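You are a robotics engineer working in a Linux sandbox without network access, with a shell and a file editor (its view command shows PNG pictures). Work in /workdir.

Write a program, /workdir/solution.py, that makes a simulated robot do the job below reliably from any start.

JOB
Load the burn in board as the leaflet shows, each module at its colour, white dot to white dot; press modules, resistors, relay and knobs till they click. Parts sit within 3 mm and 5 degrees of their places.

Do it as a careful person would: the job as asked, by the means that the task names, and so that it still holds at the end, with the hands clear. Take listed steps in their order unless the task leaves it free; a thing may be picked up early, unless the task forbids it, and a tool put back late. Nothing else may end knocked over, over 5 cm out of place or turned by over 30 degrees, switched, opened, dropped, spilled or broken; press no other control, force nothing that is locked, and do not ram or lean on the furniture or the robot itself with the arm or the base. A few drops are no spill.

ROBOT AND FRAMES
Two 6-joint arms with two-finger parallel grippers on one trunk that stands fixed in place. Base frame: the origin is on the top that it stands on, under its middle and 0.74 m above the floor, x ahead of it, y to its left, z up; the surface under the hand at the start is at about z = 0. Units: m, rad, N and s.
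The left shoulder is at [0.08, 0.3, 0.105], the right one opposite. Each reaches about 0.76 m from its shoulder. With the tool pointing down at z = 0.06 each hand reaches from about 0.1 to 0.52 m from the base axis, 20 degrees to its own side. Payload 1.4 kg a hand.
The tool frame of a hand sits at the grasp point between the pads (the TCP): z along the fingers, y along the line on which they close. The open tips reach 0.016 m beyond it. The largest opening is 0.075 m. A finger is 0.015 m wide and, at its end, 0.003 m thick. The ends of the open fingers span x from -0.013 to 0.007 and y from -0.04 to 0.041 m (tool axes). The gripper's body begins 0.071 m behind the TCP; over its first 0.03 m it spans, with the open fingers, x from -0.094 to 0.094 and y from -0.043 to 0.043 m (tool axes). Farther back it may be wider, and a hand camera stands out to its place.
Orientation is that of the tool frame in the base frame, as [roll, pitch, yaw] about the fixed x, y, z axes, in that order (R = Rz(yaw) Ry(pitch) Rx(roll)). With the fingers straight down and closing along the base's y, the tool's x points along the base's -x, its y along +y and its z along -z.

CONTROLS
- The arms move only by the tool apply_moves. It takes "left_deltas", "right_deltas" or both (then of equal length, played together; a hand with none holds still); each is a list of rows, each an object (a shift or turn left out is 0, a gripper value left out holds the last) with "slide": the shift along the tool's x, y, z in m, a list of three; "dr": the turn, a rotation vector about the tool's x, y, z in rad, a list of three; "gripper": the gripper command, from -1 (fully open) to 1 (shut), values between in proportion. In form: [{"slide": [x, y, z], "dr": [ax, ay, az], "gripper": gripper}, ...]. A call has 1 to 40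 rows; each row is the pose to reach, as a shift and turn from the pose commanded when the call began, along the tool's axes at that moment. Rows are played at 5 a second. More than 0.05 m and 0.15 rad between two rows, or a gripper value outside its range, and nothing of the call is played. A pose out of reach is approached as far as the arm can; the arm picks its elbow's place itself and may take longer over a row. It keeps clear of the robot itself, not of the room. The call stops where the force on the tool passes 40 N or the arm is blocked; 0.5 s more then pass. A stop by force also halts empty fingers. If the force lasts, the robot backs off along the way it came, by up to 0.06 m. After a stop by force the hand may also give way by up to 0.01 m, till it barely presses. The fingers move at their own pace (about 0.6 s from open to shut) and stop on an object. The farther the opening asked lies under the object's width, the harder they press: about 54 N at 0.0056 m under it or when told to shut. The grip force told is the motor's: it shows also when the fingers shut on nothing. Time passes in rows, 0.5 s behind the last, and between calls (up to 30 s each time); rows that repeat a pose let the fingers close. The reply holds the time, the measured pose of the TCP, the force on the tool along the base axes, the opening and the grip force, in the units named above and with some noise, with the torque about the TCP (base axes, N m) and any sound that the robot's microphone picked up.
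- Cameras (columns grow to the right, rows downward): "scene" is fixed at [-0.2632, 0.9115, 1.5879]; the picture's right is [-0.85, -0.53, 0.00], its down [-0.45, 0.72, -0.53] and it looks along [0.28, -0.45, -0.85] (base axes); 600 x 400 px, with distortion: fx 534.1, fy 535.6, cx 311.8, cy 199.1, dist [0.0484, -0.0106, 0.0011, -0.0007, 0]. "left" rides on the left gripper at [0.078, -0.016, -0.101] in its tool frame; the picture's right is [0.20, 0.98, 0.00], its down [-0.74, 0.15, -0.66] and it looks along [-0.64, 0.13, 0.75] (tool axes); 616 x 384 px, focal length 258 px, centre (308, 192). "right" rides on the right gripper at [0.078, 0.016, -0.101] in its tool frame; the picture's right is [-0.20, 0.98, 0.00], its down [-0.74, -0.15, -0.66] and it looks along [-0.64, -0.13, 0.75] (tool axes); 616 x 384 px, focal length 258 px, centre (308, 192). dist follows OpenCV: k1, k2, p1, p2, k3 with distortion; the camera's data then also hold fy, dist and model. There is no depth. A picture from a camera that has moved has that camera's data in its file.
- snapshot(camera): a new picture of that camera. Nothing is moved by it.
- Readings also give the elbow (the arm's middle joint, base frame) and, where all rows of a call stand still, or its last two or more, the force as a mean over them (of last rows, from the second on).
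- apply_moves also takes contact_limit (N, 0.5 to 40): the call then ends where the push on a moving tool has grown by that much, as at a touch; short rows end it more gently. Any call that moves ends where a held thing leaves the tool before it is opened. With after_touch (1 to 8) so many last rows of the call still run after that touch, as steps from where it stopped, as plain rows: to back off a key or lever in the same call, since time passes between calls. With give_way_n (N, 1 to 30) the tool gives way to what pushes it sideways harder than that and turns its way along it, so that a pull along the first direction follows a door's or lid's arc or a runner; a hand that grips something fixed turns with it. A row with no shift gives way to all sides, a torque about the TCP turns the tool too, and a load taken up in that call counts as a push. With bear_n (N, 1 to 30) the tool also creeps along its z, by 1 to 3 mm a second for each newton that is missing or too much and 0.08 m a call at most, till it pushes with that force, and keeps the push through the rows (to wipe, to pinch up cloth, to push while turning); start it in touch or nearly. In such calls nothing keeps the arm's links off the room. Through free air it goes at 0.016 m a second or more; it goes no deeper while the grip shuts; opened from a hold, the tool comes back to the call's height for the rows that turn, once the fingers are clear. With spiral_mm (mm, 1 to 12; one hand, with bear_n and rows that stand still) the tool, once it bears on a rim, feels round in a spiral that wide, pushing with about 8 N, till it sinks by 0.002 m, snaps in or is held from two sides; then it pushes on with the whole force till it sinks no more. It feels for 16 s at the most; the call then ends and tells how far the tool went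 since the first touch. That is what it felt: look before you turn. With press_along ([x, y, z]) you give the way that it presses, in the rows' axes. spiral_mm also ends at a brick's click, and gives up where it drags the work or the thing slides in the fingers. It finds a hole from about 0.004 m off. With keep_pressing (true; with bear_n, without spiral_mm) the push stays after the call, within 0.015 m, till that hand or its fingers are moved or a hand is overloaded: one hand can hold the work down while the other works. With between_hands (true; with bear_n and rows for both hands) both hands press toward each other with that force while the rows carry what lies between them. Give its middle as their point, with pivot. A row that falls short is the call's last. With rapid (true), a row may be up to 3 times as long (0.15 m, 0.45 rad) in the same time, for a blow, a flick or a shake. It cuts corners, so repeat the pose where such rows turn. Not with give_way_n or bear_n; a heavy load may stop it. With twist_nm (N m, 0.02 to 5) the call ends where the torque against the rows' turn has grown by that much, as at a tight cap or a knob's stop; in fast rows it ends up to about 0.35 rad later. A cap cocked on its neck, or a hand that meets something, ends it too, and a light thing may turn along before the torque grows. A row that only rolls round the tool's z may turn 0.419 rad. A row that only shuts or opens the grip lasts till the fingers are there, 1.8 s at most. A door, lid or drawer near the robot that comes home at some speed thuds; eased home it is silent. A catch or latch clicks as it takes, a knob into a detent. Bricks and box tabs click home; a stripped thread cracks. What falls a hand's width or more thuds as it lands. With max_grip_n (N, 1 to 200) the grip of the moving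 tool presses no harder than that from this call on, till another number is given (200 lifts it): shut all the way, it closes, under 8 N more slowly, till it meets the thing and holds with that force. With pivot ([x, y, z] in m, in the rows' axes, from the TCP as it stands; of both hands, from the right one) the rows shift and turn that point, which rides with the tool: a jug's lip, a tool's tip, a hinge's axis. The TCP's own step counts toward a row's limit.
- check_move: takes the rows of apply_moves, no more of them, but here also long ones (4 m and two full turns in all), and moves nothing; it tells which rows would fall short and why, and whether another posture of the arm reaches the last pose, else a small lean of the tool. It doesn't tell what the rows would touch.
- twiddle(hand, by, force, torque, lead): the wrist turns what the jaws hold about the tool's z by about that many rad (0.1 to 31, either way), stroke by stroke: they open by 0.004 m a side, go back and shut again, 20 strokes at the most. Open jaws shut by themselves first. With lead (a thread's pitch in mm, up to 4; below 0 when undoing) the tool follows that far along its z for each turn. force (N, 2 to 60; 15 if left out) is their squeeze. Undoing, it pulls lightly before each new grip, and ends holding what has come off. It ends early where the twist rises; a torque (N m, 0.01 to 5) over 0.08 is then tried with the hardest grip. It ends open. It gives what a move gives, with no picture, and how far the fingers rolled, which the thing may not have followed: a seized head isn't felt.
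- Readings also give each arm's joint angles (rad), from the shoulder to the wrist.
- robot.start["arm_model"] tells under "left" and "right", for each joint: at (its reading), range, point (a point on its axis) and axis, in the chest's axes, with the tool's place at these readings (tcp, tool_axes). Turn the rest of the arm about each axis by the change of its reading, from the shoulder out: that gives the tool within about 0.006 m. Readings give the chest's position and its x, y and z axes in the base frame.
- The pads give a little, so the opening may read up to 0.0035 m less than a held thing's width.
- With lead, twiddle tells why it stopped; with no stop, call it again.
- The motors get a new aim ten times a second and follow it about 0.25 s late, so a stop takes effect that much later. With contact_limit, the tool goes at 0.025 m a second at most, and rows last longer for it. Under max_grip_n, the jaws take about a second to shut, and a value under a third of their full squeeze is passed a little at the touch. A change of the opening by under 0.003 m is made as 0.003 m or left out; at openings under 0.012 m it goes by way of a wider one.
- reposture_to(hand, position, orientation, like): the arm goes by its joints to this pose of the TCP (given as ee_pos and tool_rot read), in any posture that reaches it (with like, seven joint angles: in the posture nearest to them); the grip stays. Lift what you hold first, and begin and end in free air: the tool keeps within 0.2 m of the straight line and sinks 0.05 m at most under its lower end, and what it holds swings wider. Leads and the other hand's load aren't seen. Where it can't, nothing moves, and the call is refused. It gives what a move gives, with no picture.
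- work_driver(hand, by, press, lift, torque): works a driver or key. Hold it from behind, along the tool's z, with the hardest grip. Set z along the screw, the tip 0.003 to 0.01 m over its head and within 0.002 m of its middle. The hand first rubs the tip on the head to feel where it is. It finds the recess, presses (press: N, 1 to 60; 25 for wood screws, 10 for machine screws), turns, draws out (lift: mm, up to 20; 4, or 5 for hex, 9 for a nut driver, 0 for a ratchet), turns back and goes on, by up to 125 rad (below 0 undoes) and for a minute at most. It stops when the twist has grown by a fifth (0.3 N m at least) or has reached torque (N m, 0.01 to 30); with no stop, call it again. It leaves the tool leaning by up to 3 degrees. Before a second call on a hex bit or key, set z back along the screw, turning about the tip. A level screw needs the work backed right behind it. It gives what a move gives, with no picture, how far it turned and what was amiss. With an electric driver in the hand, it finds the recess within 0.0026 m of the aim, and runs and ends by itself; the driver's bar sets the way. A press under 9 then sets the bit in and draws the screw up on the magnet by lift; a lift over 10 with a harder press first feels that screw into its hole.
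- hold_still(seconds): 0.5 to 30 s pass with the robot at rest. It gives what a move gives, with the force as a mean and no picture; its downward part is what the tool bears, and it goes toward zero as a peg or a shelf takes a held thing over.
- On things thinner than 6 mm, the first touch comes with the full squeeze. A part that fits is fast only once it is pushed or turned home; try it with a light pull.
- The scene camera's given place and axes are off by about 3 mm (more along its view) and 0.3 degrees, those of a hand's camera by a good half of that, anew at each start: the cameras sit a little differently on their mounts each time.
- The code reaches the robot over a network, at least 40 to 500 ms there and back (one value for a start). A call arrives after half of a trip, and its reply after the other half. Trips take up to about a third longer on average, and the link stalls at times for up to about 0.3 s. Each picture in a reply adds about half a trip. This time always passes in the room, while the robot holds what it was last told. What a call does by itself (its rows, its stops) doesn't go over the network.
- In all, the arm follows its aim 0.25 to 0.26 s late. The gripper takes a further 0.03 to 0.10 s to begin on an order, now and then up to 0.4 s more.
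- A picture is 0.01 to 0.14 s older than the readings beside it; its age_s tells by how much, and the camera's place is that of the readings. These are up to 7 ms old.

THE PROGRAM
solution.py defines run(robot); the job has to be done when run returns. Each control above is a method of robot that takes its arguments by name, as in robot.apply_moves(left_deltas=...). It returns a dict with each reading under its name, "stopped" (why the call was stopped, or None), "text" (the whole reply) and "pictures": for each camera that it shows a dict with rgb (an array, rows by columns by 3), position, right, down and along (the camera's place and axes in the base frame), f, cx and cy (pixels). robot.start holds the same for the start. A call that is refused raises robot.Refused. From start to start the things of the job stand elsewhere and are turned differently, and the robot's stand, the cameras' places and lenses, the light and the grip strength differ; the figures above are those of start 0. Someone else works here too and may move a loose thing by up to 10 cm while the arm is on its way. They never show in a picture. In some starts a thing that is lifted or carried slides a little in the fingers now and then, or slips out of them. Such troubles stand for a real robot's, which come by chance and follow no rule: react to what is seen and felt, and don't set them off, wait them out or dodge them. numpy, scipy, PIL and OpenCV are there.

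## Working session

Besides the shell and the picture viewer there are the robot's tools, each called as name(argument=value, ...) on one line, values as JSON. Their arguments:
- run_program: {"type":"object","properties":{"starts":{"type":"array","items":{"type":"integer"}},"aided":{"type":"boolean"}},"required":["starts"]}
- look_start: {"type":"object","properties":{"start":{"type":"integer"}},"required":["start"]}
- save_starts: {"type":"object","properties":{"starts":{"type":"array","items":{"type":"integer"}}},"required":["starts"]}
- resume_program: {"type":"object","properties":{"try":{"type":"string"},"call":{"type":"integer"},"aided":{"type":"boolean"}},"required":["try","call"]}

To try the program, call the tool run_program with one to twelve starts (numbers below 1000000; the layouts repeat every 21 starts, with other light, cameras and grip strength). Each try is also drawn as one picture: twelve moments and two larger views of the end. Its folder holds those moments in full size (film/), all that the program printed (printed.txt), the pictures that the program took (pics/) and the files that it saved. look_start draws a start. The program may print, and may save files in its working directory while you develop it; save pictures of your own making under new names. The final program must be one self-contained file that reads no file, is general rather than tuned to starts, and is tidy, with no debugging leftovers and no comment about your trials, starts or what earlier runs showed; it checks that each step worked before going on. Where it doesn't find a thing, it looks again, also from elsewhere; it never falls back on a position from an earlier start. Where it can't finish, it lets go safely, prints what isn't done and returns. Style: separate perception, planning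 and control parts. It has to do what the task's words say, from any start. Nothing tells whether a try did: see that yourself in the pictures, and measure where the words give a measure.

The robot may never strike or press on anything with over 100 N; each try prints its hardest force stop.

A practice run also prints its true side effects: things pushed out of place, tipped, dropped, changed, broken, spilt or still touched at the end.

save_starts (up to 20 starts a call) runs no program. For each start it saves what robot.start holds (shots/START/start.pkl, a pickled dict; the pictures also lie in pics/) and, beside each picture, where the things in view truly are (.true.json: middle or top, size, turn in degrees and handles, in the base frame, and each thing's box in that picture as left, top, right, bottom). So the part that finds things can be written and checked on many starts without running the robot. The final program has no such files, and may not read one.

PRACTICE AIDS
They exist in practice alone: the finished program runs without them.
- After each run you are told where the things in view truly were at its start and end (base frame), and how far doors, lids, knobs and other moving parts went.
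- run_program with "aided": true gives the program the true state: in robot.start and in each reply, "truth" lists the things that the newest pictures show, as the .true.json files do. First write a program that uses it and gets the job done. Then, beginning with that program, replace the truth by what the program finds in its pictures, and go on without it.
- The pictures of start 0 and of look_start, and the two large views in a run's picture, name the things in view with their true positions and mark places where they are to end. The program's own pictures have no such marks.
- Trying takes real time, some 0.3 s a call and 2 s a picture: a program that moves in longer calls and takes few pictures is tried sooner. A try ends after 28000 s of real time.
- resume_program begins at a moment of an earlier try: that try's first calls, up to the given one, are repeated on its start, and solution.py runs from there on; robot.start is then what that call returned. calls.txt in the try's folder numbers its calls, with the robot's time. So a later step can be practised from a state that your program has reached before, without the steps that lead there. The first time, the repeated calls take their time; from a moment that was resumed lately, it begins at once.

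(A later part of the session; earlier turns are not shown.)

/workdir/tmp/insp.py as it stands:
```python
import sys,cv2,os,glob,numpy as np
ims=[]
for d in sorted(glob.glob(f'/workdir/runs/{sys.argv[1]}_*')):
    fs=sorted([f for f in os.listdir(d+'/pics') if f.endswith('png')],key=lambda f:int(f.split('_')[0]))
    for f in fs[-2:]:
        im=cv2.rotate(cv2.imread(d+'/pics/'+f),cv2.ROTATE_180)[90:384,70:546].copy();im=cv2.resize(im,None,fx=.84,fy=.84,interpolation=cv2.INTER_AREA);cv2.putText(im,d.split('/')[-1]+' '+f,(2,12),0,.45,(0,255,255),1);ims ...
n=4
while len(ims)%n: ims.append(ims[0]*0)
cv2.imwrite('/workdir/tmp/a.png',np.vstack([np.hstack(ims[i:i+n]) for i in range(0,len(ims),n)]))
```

```bash
cd /workdir && cp solution.py final_v6.py && cmp solution.py runs/039_start139/solution.py && echo same && ls runs | tail -8 && python tmp/insp.py 039
```

```text
same
038_start122
039_start125
039_start132
039_start134
039_start138
039_start139
039_start143
s42
```

View /workdir/tmp/a.png

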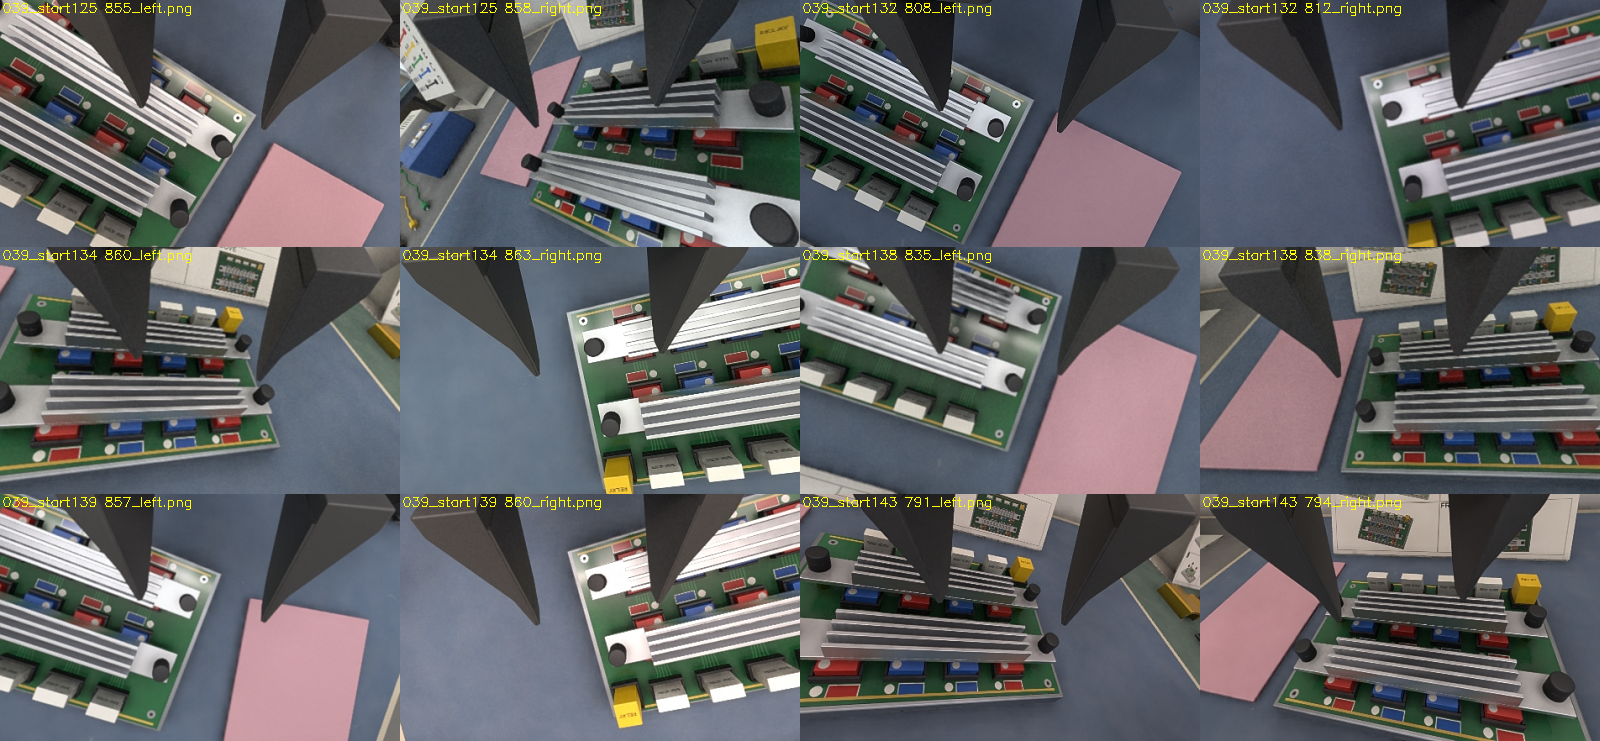

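run_program(starts=[123,124,126,128,130], aided=false)

```text
start 123: the program ran to its end; ended at 1771 s after 835 calls; force stops 0; side effects: none; picture: runs/040_start123/film.png
truly, at the start (base frame, m): heat sink middle [0.356, -0.225, 0.011], turned -1.0 degrees; heat sink middle [0.189, -0.447, 0.011], turned -179.0 degrees; red hybrid module middle [0.392, 0.282, 0.015], turned 52.0 degrees; blue hybrid module middle [0.208, 0.006, 0.009], turned -106.0 degrees; blue hybrid module middle [0.411, 0.225, 0.015], turned 90.0 degrees; red hybrid module middle [0.411, 0.167, 0.015], turned -90.0 degrees; blue hybrid module middle [0.469, 0.134, 0.013], turned 177.0 degrees; red hybrid module middle [0.661, 0.235, 0.009], turned -123.0 degrees; blue hybrid module middle [0.2, 0.151, 0.009], turned 175.0 degrees; red hybrid module middle [0.348, 0.167, 0.015], turned -90.0 degrees; load resistor middle [0.38, 0.369, 0.006], turned 86.0 degrees; load resistor middle [0.496, 0.074, 0.006], turned -68.0 degrees; load resistor middle [0.598, 0.281, 0.006], turned -132.0 degrees; load resistor middle [0.345, 0.221, 0.012], turned 135.0 degrees; push knob middle [0.481, -0.337, 0.009], turned 13.0 degrees; push knob middle [0.324, -0.374, 0.009], turned -45.0 degrees
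truly, at the end (base frame, m): heat sink middle [0.362, -0.029, 0.052], turned 90.0 degrees; heat sink middle [0.294, -0.031, 0.052], turned -90.0 degrees; red hybrid module middle [0.294, 0.042, 0.033], turned -90.0 degrees; blue hybrid module middle [0.294, -0.054, 0.033], turned -90.0 degrees; blue hybrid module middle [0.362, 0.042, 0.033], turned -90.0 degrees; red hybrid module middle [0.294, -0.102, 0.032], turned -90.0 degrees; blue hybrid module middle [0.362, -0.054, 0.033], turned -90.0 degrees; red hybrid module middle [0.362, -0.006, 0.033], turned -89.0 degrees; blue hybrid module middle [0.294, -0.006, 0.033], turned -90.0 degrees; red hybrid module middle [0.362, -0.102, 0.033], turned -90.0 degrees; load resistor middle [0.418, 0.042, 0.038], turned -90.0 degrees; load resistor middle [0.418, -0.102, 0.038], turned 90.0 degrees; load resistor middle [0.418, -0.006, 0.038], turned -89.0 degrees; load resistor middle [0.418, -0.054, 0.038], turned 90.0 degrees; push knob middle [0.294, 0.078, 0.056], turned -91.0 degrees; push knob middle [0.294, -0.138, 0.056], turned 4.0 degrees
relay 1: the right arm fell short: row 26 (row 26: the arm would meet the robot's body; short by 0.002 m and 0.052 rad)
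blue module 1: the part has slipped from the left hand
the board is loaded

start 124: the program ran to its end; ended at 1489 s after 783 calls; force stops 0; side effects: none; picture: runs/040_start124/film.png
truly, at the start (base frame, m): heat sink middle [0.379, -0.259, 0.011], turned -6.0 degrees; heat sink middle [0.176, -0.375, 0.011], turned 73.0 degrees; red hybrid module middle [0.348, 0.225, 0.015], turned -90.0 degrees; blue hybrid module middle [0.188, 0.032, 0.009], turned -169.0 degrees; blue hybrid module middle [0.411, 0.225, 0.015], turned 90.0 degrees; red hybrid module middle [0.427, 0.175, 0.015], turned 64.0 degrees; blue hybrid module middle [0.494, 0.105, 0.009], turned 146.0 degrees; red hybrid module middle [0.474, 0.225, 0.015], turned 90.0 degrees; blue hybrid module middle [0.25, 0.227, 0.014], turned 144.0 degrees; red hybrid module middle [0.348, 0.167, 0.015], turned -90.0 degrees; load resistor middle [0.419, 0.369, 0.006], turned 110.0 degrees; load resistor middle [0.417, 0.272, 0.012], turned 89.0 degrees; load resistor middle [0.503, 0.386, 0.006], turned 94.0 degrees; load resistor middle [0.497, -0.009, 0.006], turned 10.0 degrees; push knob middle [0.269, -0.363, 0.009], turned 109.0 degrees; push knob middle [0.346, -0.452, 0.009], turned 117.0 degrees
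truly, at the end (base frame, m): heat sink middle [0.362, -0.031, 0.052], turned 90.0 degrees; heat sink middle [0.294, -0.03, 0.052], turned -90.0 degrees; red hybrid module middle [0.294, 0.042, 0.033], turned -90.0 degrees; blue hybrid module middle [0.294, -0.054, 0.033], turned -90.0 degrees; blue hybrid module middle [0.294, -0.006, 0.033], turned -90.0 degrees; red hybrid module middle [0.362, -0.102, 0.033], turned -90.0 degrees; blue hybrid module middle [0.362, -0.054, 0.033], turned -90.0 degrees; red hybrid module middle [0.362, -0.006, 0.033], turned -89.0 degrees; blue hybrid module middle [0.362, 0.042, 0.033], turned -90.0 degrees; red hybrid module middle [0.294, -0.102, 0.033], turned -91.0 degrees; load resistor middle [0.418, -0.006, 0.038], turned 90.0 degrees; load resistor middle [0.418, -0.054, 0.038], turned 90.0 degrees; load resistor middle [0.418, 0.042, 0.038], turned -90.0 degrees; load resistor middle [0.418, -0.102, 0.038], turned 90.0 degrees; push knob middle [0.362, -0.138, 0.056], turned 153.0 degrees; push knob middle [0.294, -0.138, 0.056], turned 150.0 degrees
blue module 2: the blue module is not where it was
red module 3: the part has slipped from the left hand
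the board is loaded

start 126: the program ran to its end; ended at 1251 s after 667 calls; force stops 0; side effects: none; picture: runs/040_start126/film.png
truly, at the start (base frame, m): heat sink middle [0.271, -0.348, 0.011], turned -157.0 degrees; heat sink middle [0.442, -0.337, 0.011], turned -89.0 degrees; red hybrid module middle [0.348, 0.325, 0.015], turned -90.0 degrees; blue hybrid module middle [0.184, 0.153, 0.009], turned 128.0 degrees; blue hybrid module middle [0.411, 0.325, 0.015], turned 90.0 degrees; red hybrid module middle [0.411, 0.267, 0.015], turned -90.0 degrees; blue hybrid module middle [0.49, 0.243, 0.015], turned 8.0 degrees; red hybrid module middle [0.474, 0.325, 0.015], turned 90.0 degrees; blue hybrid module middle [0.208, 0.387, 0.009], turned -56.0 degrees; red hybrid module middle [0.3, 0.299, 0.015], turned 176.0 degrees; load resistor middle [0.561, 0.415, 0.006], turned -4.0 degrees; load resistor middle [0.361, 0.424, 0.009], turned 107.0 degrees; load resistor middle [0.212, 0.458, 0.006], turned 32.0 degrees; load resistor middle [0.382, 0.228, 0.01], turned -159.0 degrees; push knob middle [0.324, -0.217, 0.009], turned 124.0 degrees; push knob middle [0.338, -0.122, 0.009], turned 104.0 degrees
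truly, at the end (base frame, m): heat sink middle [0.294, 0.069, 0.052], turned -90.0 degrees; heat sink middle [0.362, 0.071, 0.052], turned 90.0 degrees; red hybrid module middle [0.294, 0.142, 0.033], turned -90.0 degrees; blue hybrid module middle [0.294, 0.094, 0.033], turned -90.0 degrees; red hybrid module middle [0.294, -0.002, 0.033], turned -90.0 degrees; blue hybrid module middle [0.362, 0.046, 0.033], turned -90.0 degrees; red hybrid module middle [0.362, 0.094, 0.033], turned -90.0 degrees; blue hybrid module middle [0.362, 0.142, 0.033], turned -90.0 degrees; red hybrid module middle [0.362, -0.002, 0.033], turned -90.0 degrees; load resistor middle [0.418, 0.046, 0.038], turned -90.0 degrees; load resistor middle [0.418, 0.094, 0.038], turned 90.0 degrees; load resistor middle [0.418, 0.142, 0.038], turned -91.0 degrees; load resistor middle [0.418, -0.002, 0.038], turned 90.0 degrees; push knob middle [0.294, -0.038, 0.056], turned 162.0 degrees; push knob middle [0.294, 0.178, 0.056], turned 180.0 degrees; push knob middle [0.362, -0.038, 0.056], turned -64.0 degrees
the board is loaded

start 128: the program ran to its end; ended at 1633 s after 907 calls; force stops 0; side effects: none; picture: runs/040_start128/film.png
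truly, at the start (base frame, m): heat sink middle [0.238, -0.203, 0.011], turned 177.0 degrees; heat sink middle [0.275, -0.317, 0.011], turned 179.0 degrees; red hybrid module middle [0.348, 0.225, 0.015], turned -90.0 degrees; blue hybrid module middle [0.403, 0.217, 0.015], turned 108.0 degrees; red hybrid module middle [0.431, 0.155, 0.015], turned 69.0 degrees; blue hybrid module middle [0.47, 0.086, 0.009], turned -48.0 degrees; red hybrid module middle [0.52, 0.231, 0.012], turned -76.0 degrees; blue hybrid module middle [0.239, 0.234, 0.012], turned -100.0 degrees; load resistor middle [0.474, 0.355, 0.006], turned 180.0 degrees; load resistor middle [0.283, 0.366, 0.006], turned -6.0 degrees; load resistor middle [0.459, 0.217, 0.012], turned 71.0 degrees; load resistor middle [0.407, 0.359, 0.006], turned 177.0 degrees; push knob middle [0.316, -0.444, 0.009], turned 134.0 degrees; push knob middle [0.533, -0.324, 0.009], turned 53.0 degrees; push knob middle [0.485, -0.186, 0.009], turned -11.0 degrees; push knob middle [0.447, -0.269, 0.009], turned 124.0 degrees
truly, at the end (base frame, m): heat sink middle [0.362, -0.03, 0.052], turned -90.0 degrees; heat sink middle [0.294, -0.029, 0.052], turned -90.0 degrees; red hybrid module middle [0.362, -0.006, 0.033], turned -90.0 degrees; blue hybrid module middle [0.362, -0.054, 0.033], turned -89.0 degrees; blue hybrid module middle [0.294, -0.006, 0.033], turned -90.0 degrees; red hybrid module middle [0.362, -0.102, 0.033], turned -91.0 degrees; blue hybrid module middle [0.294, -0.054, 0.033], turned -90.0 degrees; red hybrid module middle [0.294, 0.042, 0.033], turned -90.0 degrees; blue hybrid module middle [0.362, 0.042, 0.033], turned -90.0 degrees; red hybrid module middle [0.294, -0.102, 0.033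], turned -90.0 degrees; load resistor middle [0.418, -0.054, 0.038], turned -89.0 degrees; load resistor middle [0.418, 0.042, 0.038], turned 90.0 degrees; load resistor middle [0.418, -0.102, 0.038], turned 90.0 degrees; load resistor middle [0.418, -0.006, 0.038], turned 90.0 degrees; push knob middle [0.294, -0.138, 0.056], turned -168.0 degrees; push knob middle [0.362, -0.138, 0.056], turned 85.0 degrees
resistor 4: the part has slipped from the right hand
heat sink 1: the heat sink is not home
heat sink 2: the heat sink is not where it was
heat sink 2: the part has slipped from the right hand
the board is loaded

start 130: the program ran to its end; ended at 5466 s after 1688 calls; force stops 0; side effects: none; picture: runs/040_start130/film.png
truly, at the start (base frame, m): heat sink middle [0.344, -0.273, 0.011], turned -1.0 degrees; heat sink middle [0.378, -0.335, 0.011], turned 0.0 degrees; red hybrid module middle [0.348, 0.175, 0.015], turned -90.0 degrees; blue hybrid module middle [0.285, 0.117, 0.015], turned -90.0 degrees; blue hybrid module middle [0.38, 0.235, 0.015], turned 177.0 degrees; red hybrid module middle [0.411, 0.117, 0.015], turned -90.0 degrees; blue hybrid module middle [0.494, 0.112, 0.015], turned 91.0 degrees; red hybrid module middle [0.537, 0.312, 0.009], turned 153.0 degrees; blue hybrid module middle [0.266, 0.178, 0.015], turned 43.0 degrees; red hybrid module middle [0.352, 0.079, 0.012], turned -62.0 degrees; load resistor middle [0.588, 0.286, 0.006], turned 177.0 degrees; load resistor middle [0.175, 0.08, 0.006], turned 114.0 degrees; load resistor middle [0.283, 0.342, 0.006], turned -22.0 degrees; load resistor middle [0.506, 0.041, 0.006], turned 172.0 degrees; push knob middle [0.616, -0.393, 0.009], turned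 -47.0 degrees; push knob middle [0.322, -0.503, 0.009], turned 171.0 degrees
truly, at the end (base frame, m): heat sink middle [0.357, -0.247, 0.015], turned 3.0 degrees; heat sink middle [0.362, -0.08, 0.052], turned 90.0 degrees; red hybrid module middle [0.362, -0.056, 0.033], turned -90.0 degrees; blue hybrid module middle [0.362, -0.104, 0.033], turned -90.0 degrees; blue hybrid module middle [0.362, -0.008, 0.033], turned -90.0 degrees; red hybrid module middle [0.362, -0.152, 0.033], turned -89.0 degrees; blue hybrid module middle [0.294, -0.104, 0.033], turned -90.0 degrees; red hybrid module middle [0.294, -0.008, 0.033], turned -90.0 degrees; blue hybrid module middle [0.294, -0.056, 0.033], turned -90.0 degrees; red hybrid module middle [0.294, -0.152, 0.032], turned -90.0 degrees; load resistor middle [0.418, -0.056, 0.038], turned -89.0 degrees; load resistor middle [0.418, -0.152, 0.038], turned 90.0 degrees; load resistor middle [0.418, -0.008, 0.038], turned -90.0 degrees; load resistor middle [0.418, -0.104, 0.038], turned 90.0 degrees; push knob middle [0.362, 0.028, 0.056], turned -161.0 degrees; push knob middle [0.362, -0.188, 0.056], turned 19.0 degrees
resistor 3: the resistor is not where it was
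blue module 4: the part has slipped from the left hand
heat sink 1: the part has slipped from the right hand
heat sink 2: no heat sink is found within reach
heat sink 2: no heat sink is found within reach
heat sink 2: no heat sink is found within reach
heat sink 2: the heat sink is not where it was
heat sink 2: no heat sink is found within reach
heat sink 2: no heat sink is found within reach
heat sink 2: no heat sink is found within reach
heat sink 2: no heat sink is found within reach
heat sink 2: no heat sink is found within reach
heat sink 2: no heat sink is found within reach
heat sink 2: no heat sink is found within reach
heat sink 2: no heat sink is found within reach
knob 1: the knob is not where it was
heat sink 2: no heat sink is found within reach
heat sink 2: no heat sink is found within reach
heat sink 2: no heat sink is found within reach
heat sink 2: no heat sink is found within reach
not done: heat sink 2
```

```bash
cd /workdir && ls runs/040_start130/pics | grep png | wc -l && ls runs/040_start130/film && sed -n 335,454p src/p9_job.py
```

```text
547
00_0s.png
01_95s.png
02_285s.png
03_545s.png
04_930s.png
05_1278s.png
06_1973s.png
07_2700s.png
08_3363s.png
09_3928s.png
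10_4834s.png
11_5466s.png
            goals = goals[np.linalg.norm(goals[:, :3, 3] - away_from, axis=1) > HAND_SPAN + kind.half.max()]
        else:
            goals = part.goals(self.scene.board @ seat.pose)
            to_seat = goals[0, 2, :3] @ same_side_up(part.pose)[0, 2, :3] > -0.9
            if not to_seat:
                goals = spare_places(terrains[None], kind, tipped_over(kind, part.pose)).reshape(-1, 4, 4)
        return TransferPlanner(self.arms, terrains, kind, part.pose, goals, to_seat).first_transfer() if len(goals) else None

    def advance(self, seat):
        """Brings a part one transfer nearer to a seat, or first makes it reachable."""
        if self.needs_inspection():
            return self.inspect()
        if not self.choose(seat):
            self.search(seat.kind)
        for part in self.choose(seat):
            self.read_print(part)
            if self.move(part, seat):
                return
        if not any(self.clear_round(part, seat) or self.slide(part) for part in self.choose(seat)):
            for part in self.choose(seat):
                self.disbelieve(part)
            raise Stuck(f"no {seat.kind.name} is found within reach")

    def clear_round(self, part, seat):
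        """Moves a neighbour aside that keeps the hands from a part; gives whether there was one."""
        point = part.pose[:3, 3]
        others = [other for other in self.scene.parts if other is not part and not other.seated and distance_to(other, point) < HAND_SPAN]
        others.sort(key=lambda other: distance_to(other, point))
        for count in range(1, len(others) + 1):
            if self.plan(part, seat, None, others[:count]) is not None:
                return any(self.move(other, None, point) for other in others[:count][::-1])
        return False

    def move(self, part, seat, away_from=None):
        """Makes one transfer with a part, or slides it away from an arm's base; gives whether there was one to make."""
        transfer = self.plan(part, seat, away_from)
        if transfer is None:
            return False
        self.in_work = part
        cramped = transfer.cost > 6 and base_distance(part.pose[:3, 3]) < 0.13
        if cramped and part.kind is not KNOB and self.strokes < 3 and self.slide(part):
            return True
        for _ in range(5):
            arm, seen, changed = self.look_closely(part, transfer)
            if changed:
                self.read_print(part)
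                transfer = self.plan(part, seat, away_from)
                if transfer is None:
                    raise Trouble(f"the {part.kind.name} cannot be reached")
            distance, angle = gap(arm.tool, shift(z=HOVER) @ seen @ transfer.onset)
            if transfer.hand == arm.hand and distance < 12 * MM and angle < 0.2:
                break
        else:
            raise Trouble(f"the hand does not get over the {part.kind.name}")
        self.pick(arm, part, seen, transfer)
        if not transfer.final:
            self.set_down(arm, part, transfer)
        elif part.is_read():
            self.insert(arm, part, seat, transfer)
        else:
            self.put_aside(arm, part, transfer, transfer.target)
        return True

    def slide(self, part):
        """Slides a part to a handier place with the fingertips on its top; gives whether there was a way to."""
        stroke = plan_stroke(self.arms, self.terrains(part), part)
        if stroke is None:
            return False
        arm, before = self.use(stroke.hand), part.pose[:3, 3].copy()
        self.in_work, self.strokes = part, self.strokes + 1
        self.approach(arm, stroke.tool, HOVER, self.terrains()[arm.hand], PEEP)
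        view = self.look(arm)
        off = self.relocate(view, part)[:3, 3] - before
        if self.notice_newcomers(view, before) or np.linalg.norm(part.pose[:3, 3] - before) > 10 * MM:
            return True
        goal = pose(None, off) @ stroke.tool
        arm.glide(shift(z=5 * MM) @ goal, 0.2, 0.0)
        arm.settle(shift(z=5 * MM) @ goal, mm((0, 0, 14)), 1.5 * MM, 3)
        arm.glide(goal, 0.08)
        arm.wipe(stroke.point + off, stroke.way, SLIDE_FORCE)
        part.pose = shift(*(apply(arm.tool @ inverse(goal), stroke.point + off) - stroke.point - off)[:2]) @ part.pose
        arm.rise(HOVER)
        arm.set_fingers(PEEP)
        self.relocate(self.look(arm), part)
        return True

    def approach(self, arm, tool, height, terrain, opening=None, load=()):
        """Travels to this height above a tool pose."""
        self.aim = arm, arm.calibration.angles(tool)
        self.travel(arm, arm.calibration.angles(shift(z=height) @ tool), terrain, opening, load)

    def look_closely(self, part, transfer):
        """Looks at a part from just above its grip; gives the arm, the part's pose for it and whether a new plan is due."""
        arm, reading = self.use(transfer.hand), np.argmax(part.votes)
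        self.approach(arm, part.pose @ transfer.onset, HOVER, self.terrains()[arm.hand], transfer.opening)
        view = self.look(arm)
        seen = self.relocate(view, part)
        distance, angle = gap(part.pose, transfer.source)
        crowded = self.notice_newcomers(view, part.pose[:3, 3])
        return arm, seen, crowded or distance > 4 * MM or angle > 0.06 or np.argmax(part.votes) != reading

    def pick(self, arm, part, seen, transfer):
        """Goes down round a part, closes on it and lifts it."""
        goal = seen @ transfer.onset
        top = part.pose[2, 3] + np.abs(part.pose[2, :3]) @ part.kind.half
        above = shift(z=np.clip(top + 5 * MM - apply(goal, FINGERTIPS)[:, 2].min(), 0, HOVER)) @ goal
        arm.glide(above, opening=transfer.opening)
        arm.settle(above, FINGERTIPS, 1.5 * MM, 3)
        arm.glide(goal, 0.15)
        arm.settle(goal, FINGERTIPS, 1.0 * MM, 3, upward=1.3)
        if (apply(arm.tool, FINGERTIPS) - apply(goal, FINGERTIPS))[:, 2].mean() > 5 * MM:
            raise Trouble(f"the fingers do not get down round the {part.kind.name}")
        arm.set_fingers(0.0)
        if not -4.5 * MM < arm.opening - transfer.width < 2.5 * MM:
            if arm.opening < 3 * MM:
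                self.disbelieve(part)
            arm.set_fingers(transfer.opening)
            raise Trouble(f"the fingers did not close on the {part.kind.name}")
        self.holding = arm, part, transfer
        arm.rise(HOVER)
```

View /workdir/runs/040_start130/film.png

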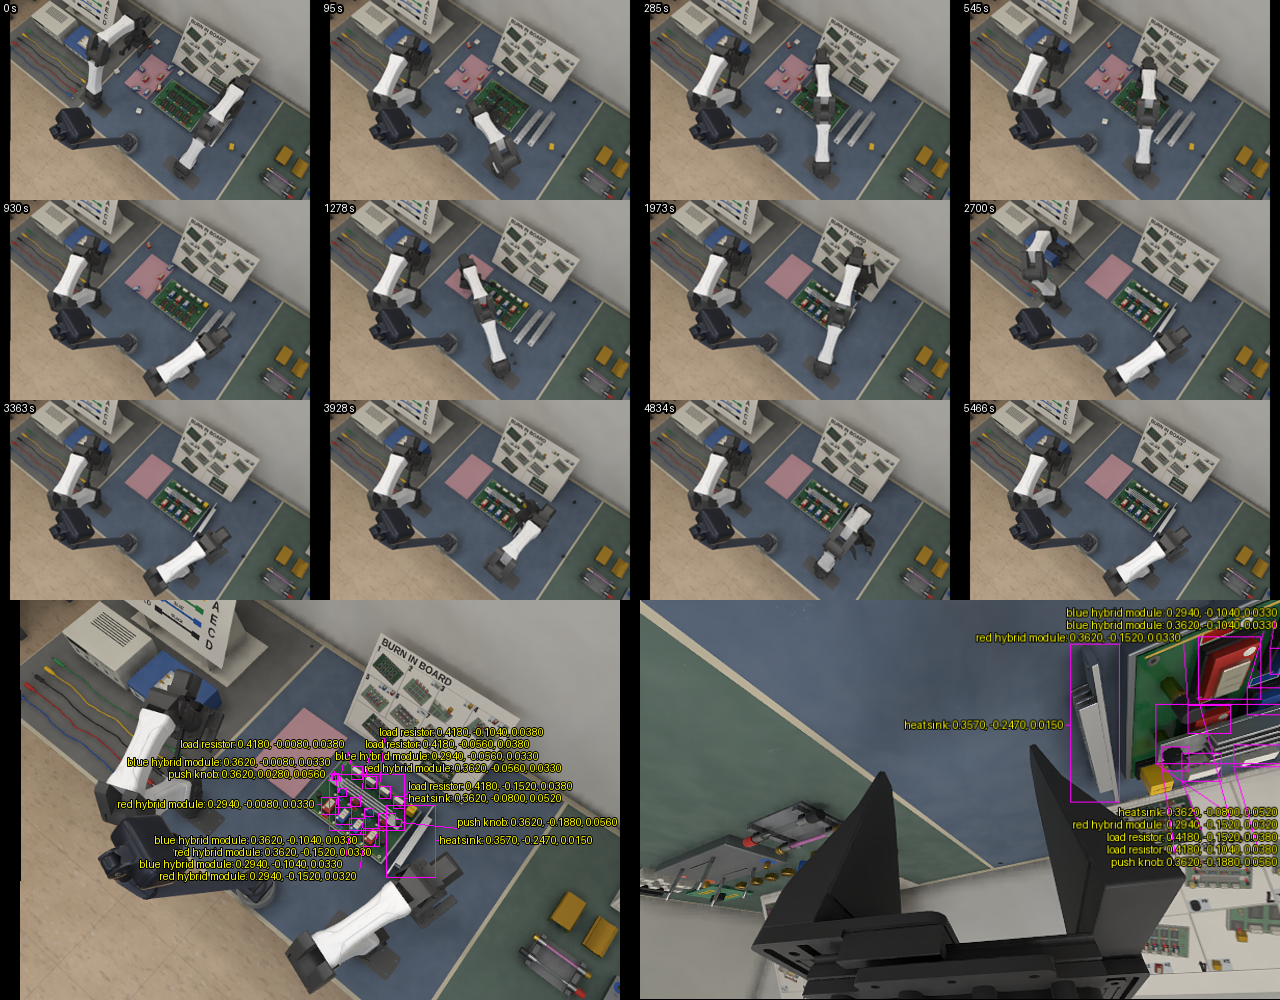

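```bash
cd /workdir && grep -n "SINK" src/p[1-9]*.py | cut -c1-220; cat tmp/sheet.py
```

```text
src/p2_models.py:253:RESISTOR, RELAY, RED_MODULE, BLUE_MODULE, SINK, KNOB = part_kinds()
src/p2_models.py:255:KINDS = (SINK, *MODULES, RELAY, RESISTOR, KNOB)
src/p5b_parts.py:48:    places += [(SINK, 0, y, POST_SHOULDER) for y in ROWS]
src/p5b_parts.py:74:                shape.include(part.kind.shape, inverse(self.board) @ part.pose, part.kind is not SINK)
src/p5b_parts.py:195:    if kind is SINK:
src/p5b_parts.py:250:    yaws = yaw + np.arange(0, 360, 360 if kind is SINK else 15) * DEG
src/p5b_parts.py:301:    unsure = () if kind is KNOB else (KNOB, RESISTOR) if kind in (SINK, *MODULES) else (KNOB,)
src/p5b_parts.py:333:    height = on_board * (BOARD_TOP + (20 * MM if kind in (SINK, KNOB) else 10 * MM)) + kind.half.min() * (1 if kind is SINK else 1.5)
src/p5b_parts.py:334:    if kind is SINK:
src/p5b_parts.py:372:    places = list(itertools.islice(candidates(scene, top, kind, False), wanted + (12 if kind is SINK else 5)))
src/p5b_parts.py:473:        swing = 0.03 if kind is SINK else 0.06
src/p7_grips.py:20:        sink = kind is SINK
src/p7_grips.py:135:        floor = self.kind.entry if pressing and self.kind not in (SINK, KNOB) else 0.0
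src/p9_job.py:10:SEEK_SPREAD = {KNOB: 0.9, SINK: (1.9, 0.9)}
src/p9_job.py:549:            if entered and kind is not SINK and arm.clicks == clicks:
src/p9_job.py:577:                home = off[2] < 2.5 * MM if part.kind is SINK else self.tap(part, off[2])
src/p9_job.py:673:        for later in ((SINK, KNOB), (KNOB,), ()) if self.seats else ():
import sys,cv2,os,numpy as np
run,a,b=sys.argv[1],int(sys.argv[2]),int(sys.argv[3]);s=float(sys.argv[4]) if len(sys.argv)>4 else .5
d=f'/workdir/runs/{run}/pics';fs=[f for f in sorted(os.listdir(d),key=lambda f:int(f.split('_')[0])) if f.endswith('png') and a<=int(f.split('_')[0])<=b]
ims=[]
for f in fs:
    im=cv2.resize(cv2.imread(d+'/'+f),(int(616*s),int(384*s)),interpolation=cv2.INTER_AREA);cv2.putText(im,f,(2,12),0,.45,(0,255,255),1);ims.append(im)
n=max(1,int(1600/(616*s)))
while len(ims)%n: ims.append(ims[0]*0)
cv2.imwrite('/workdir/tmp/a.png',np.vstack([np.hstack(ims[i:i+n]) for i in range(0,len(ims),n)]))
```

```bash
cd /workdir && cmp solution.py runs/040_start130/solution.py && echo same && sed -n 650,720p src/p9_job.py && python tmp/insp.py 040
```

```text
same

    def complete(self, seats):
        """Fills these seats and looks them over; those that are empty then get a second turn."""
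        for _ in range(2):
            self.fill(seats)
            self.attempt("inspection", self.inspect)
            if all(seat.part is not None for seat in seats) and not self.needs_inspection():
                return

    def let_go(self):
        """Puts down what is still held and parks both arms."""
        for _ in range(MOST_TROUBLES):
            self.lost.clear()
            if not self.attempt("parking", self.park_both):
                return
        print("not done: the arms are not parked")

    def load(self):
        """Surveys the bench and fills the seats in the leaflet's order, checking each layer before the next covers it."""
        self.attempt("drawing back", self.draw_back)
        for _ in range(3):
            if not self.seats:
                self.attempt("survey", self.survey)
        for later in ((SINK, KNOB), (KNOB,), ()) if self.seats else ():
            self.complete([seat for seat in self.seats if seat.kind not in later])
        self.let_go()
        missing = [seat.name for seat in self.seats if seat.part is None] if self.seats else ["the whole board"]
        print("not done: " + ", ".join(missing) if missing else "the board is loaded")


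def run(robot):
    Job(robot).load()
```

View /workdir/tmp/a.png

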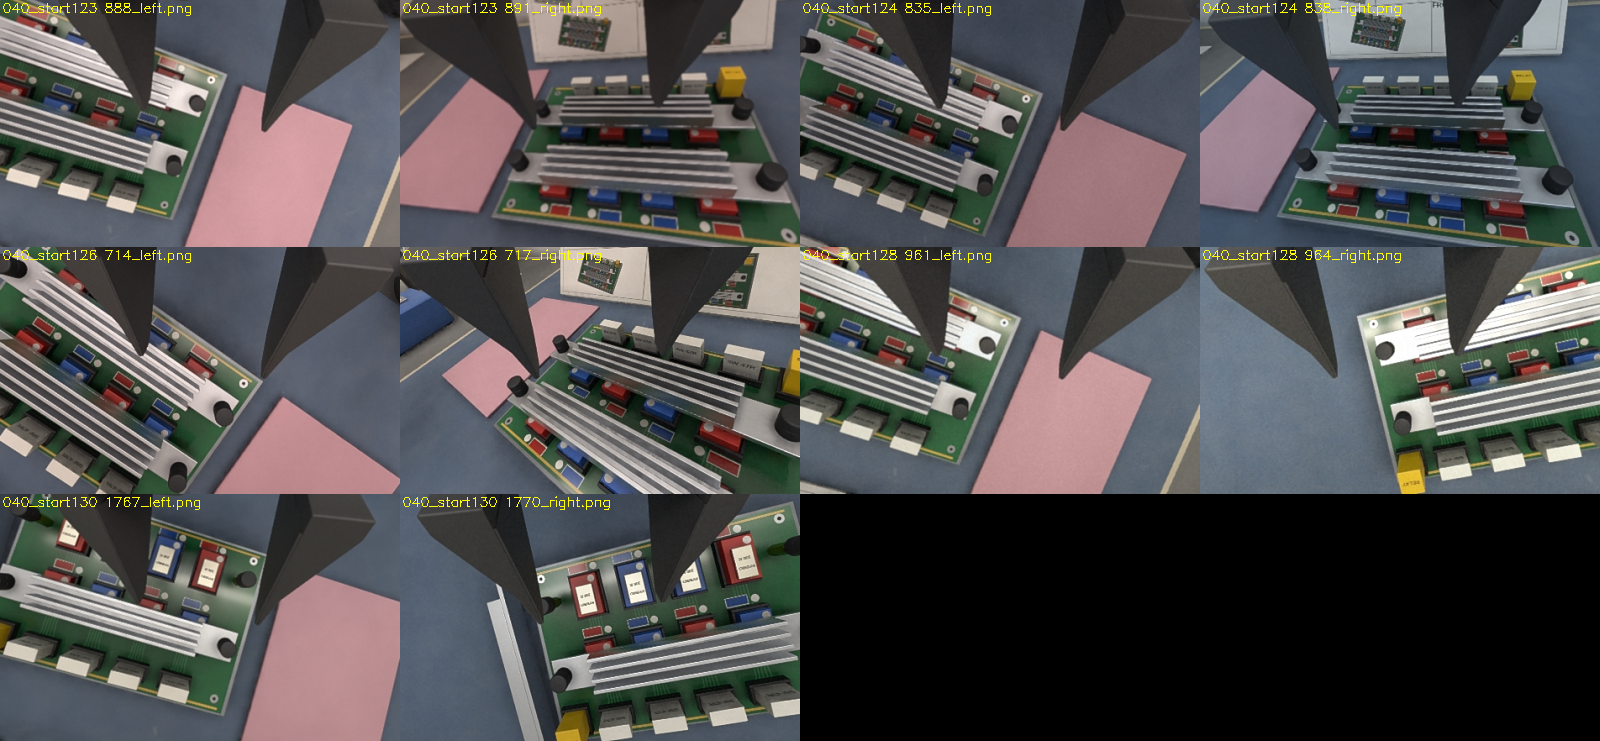

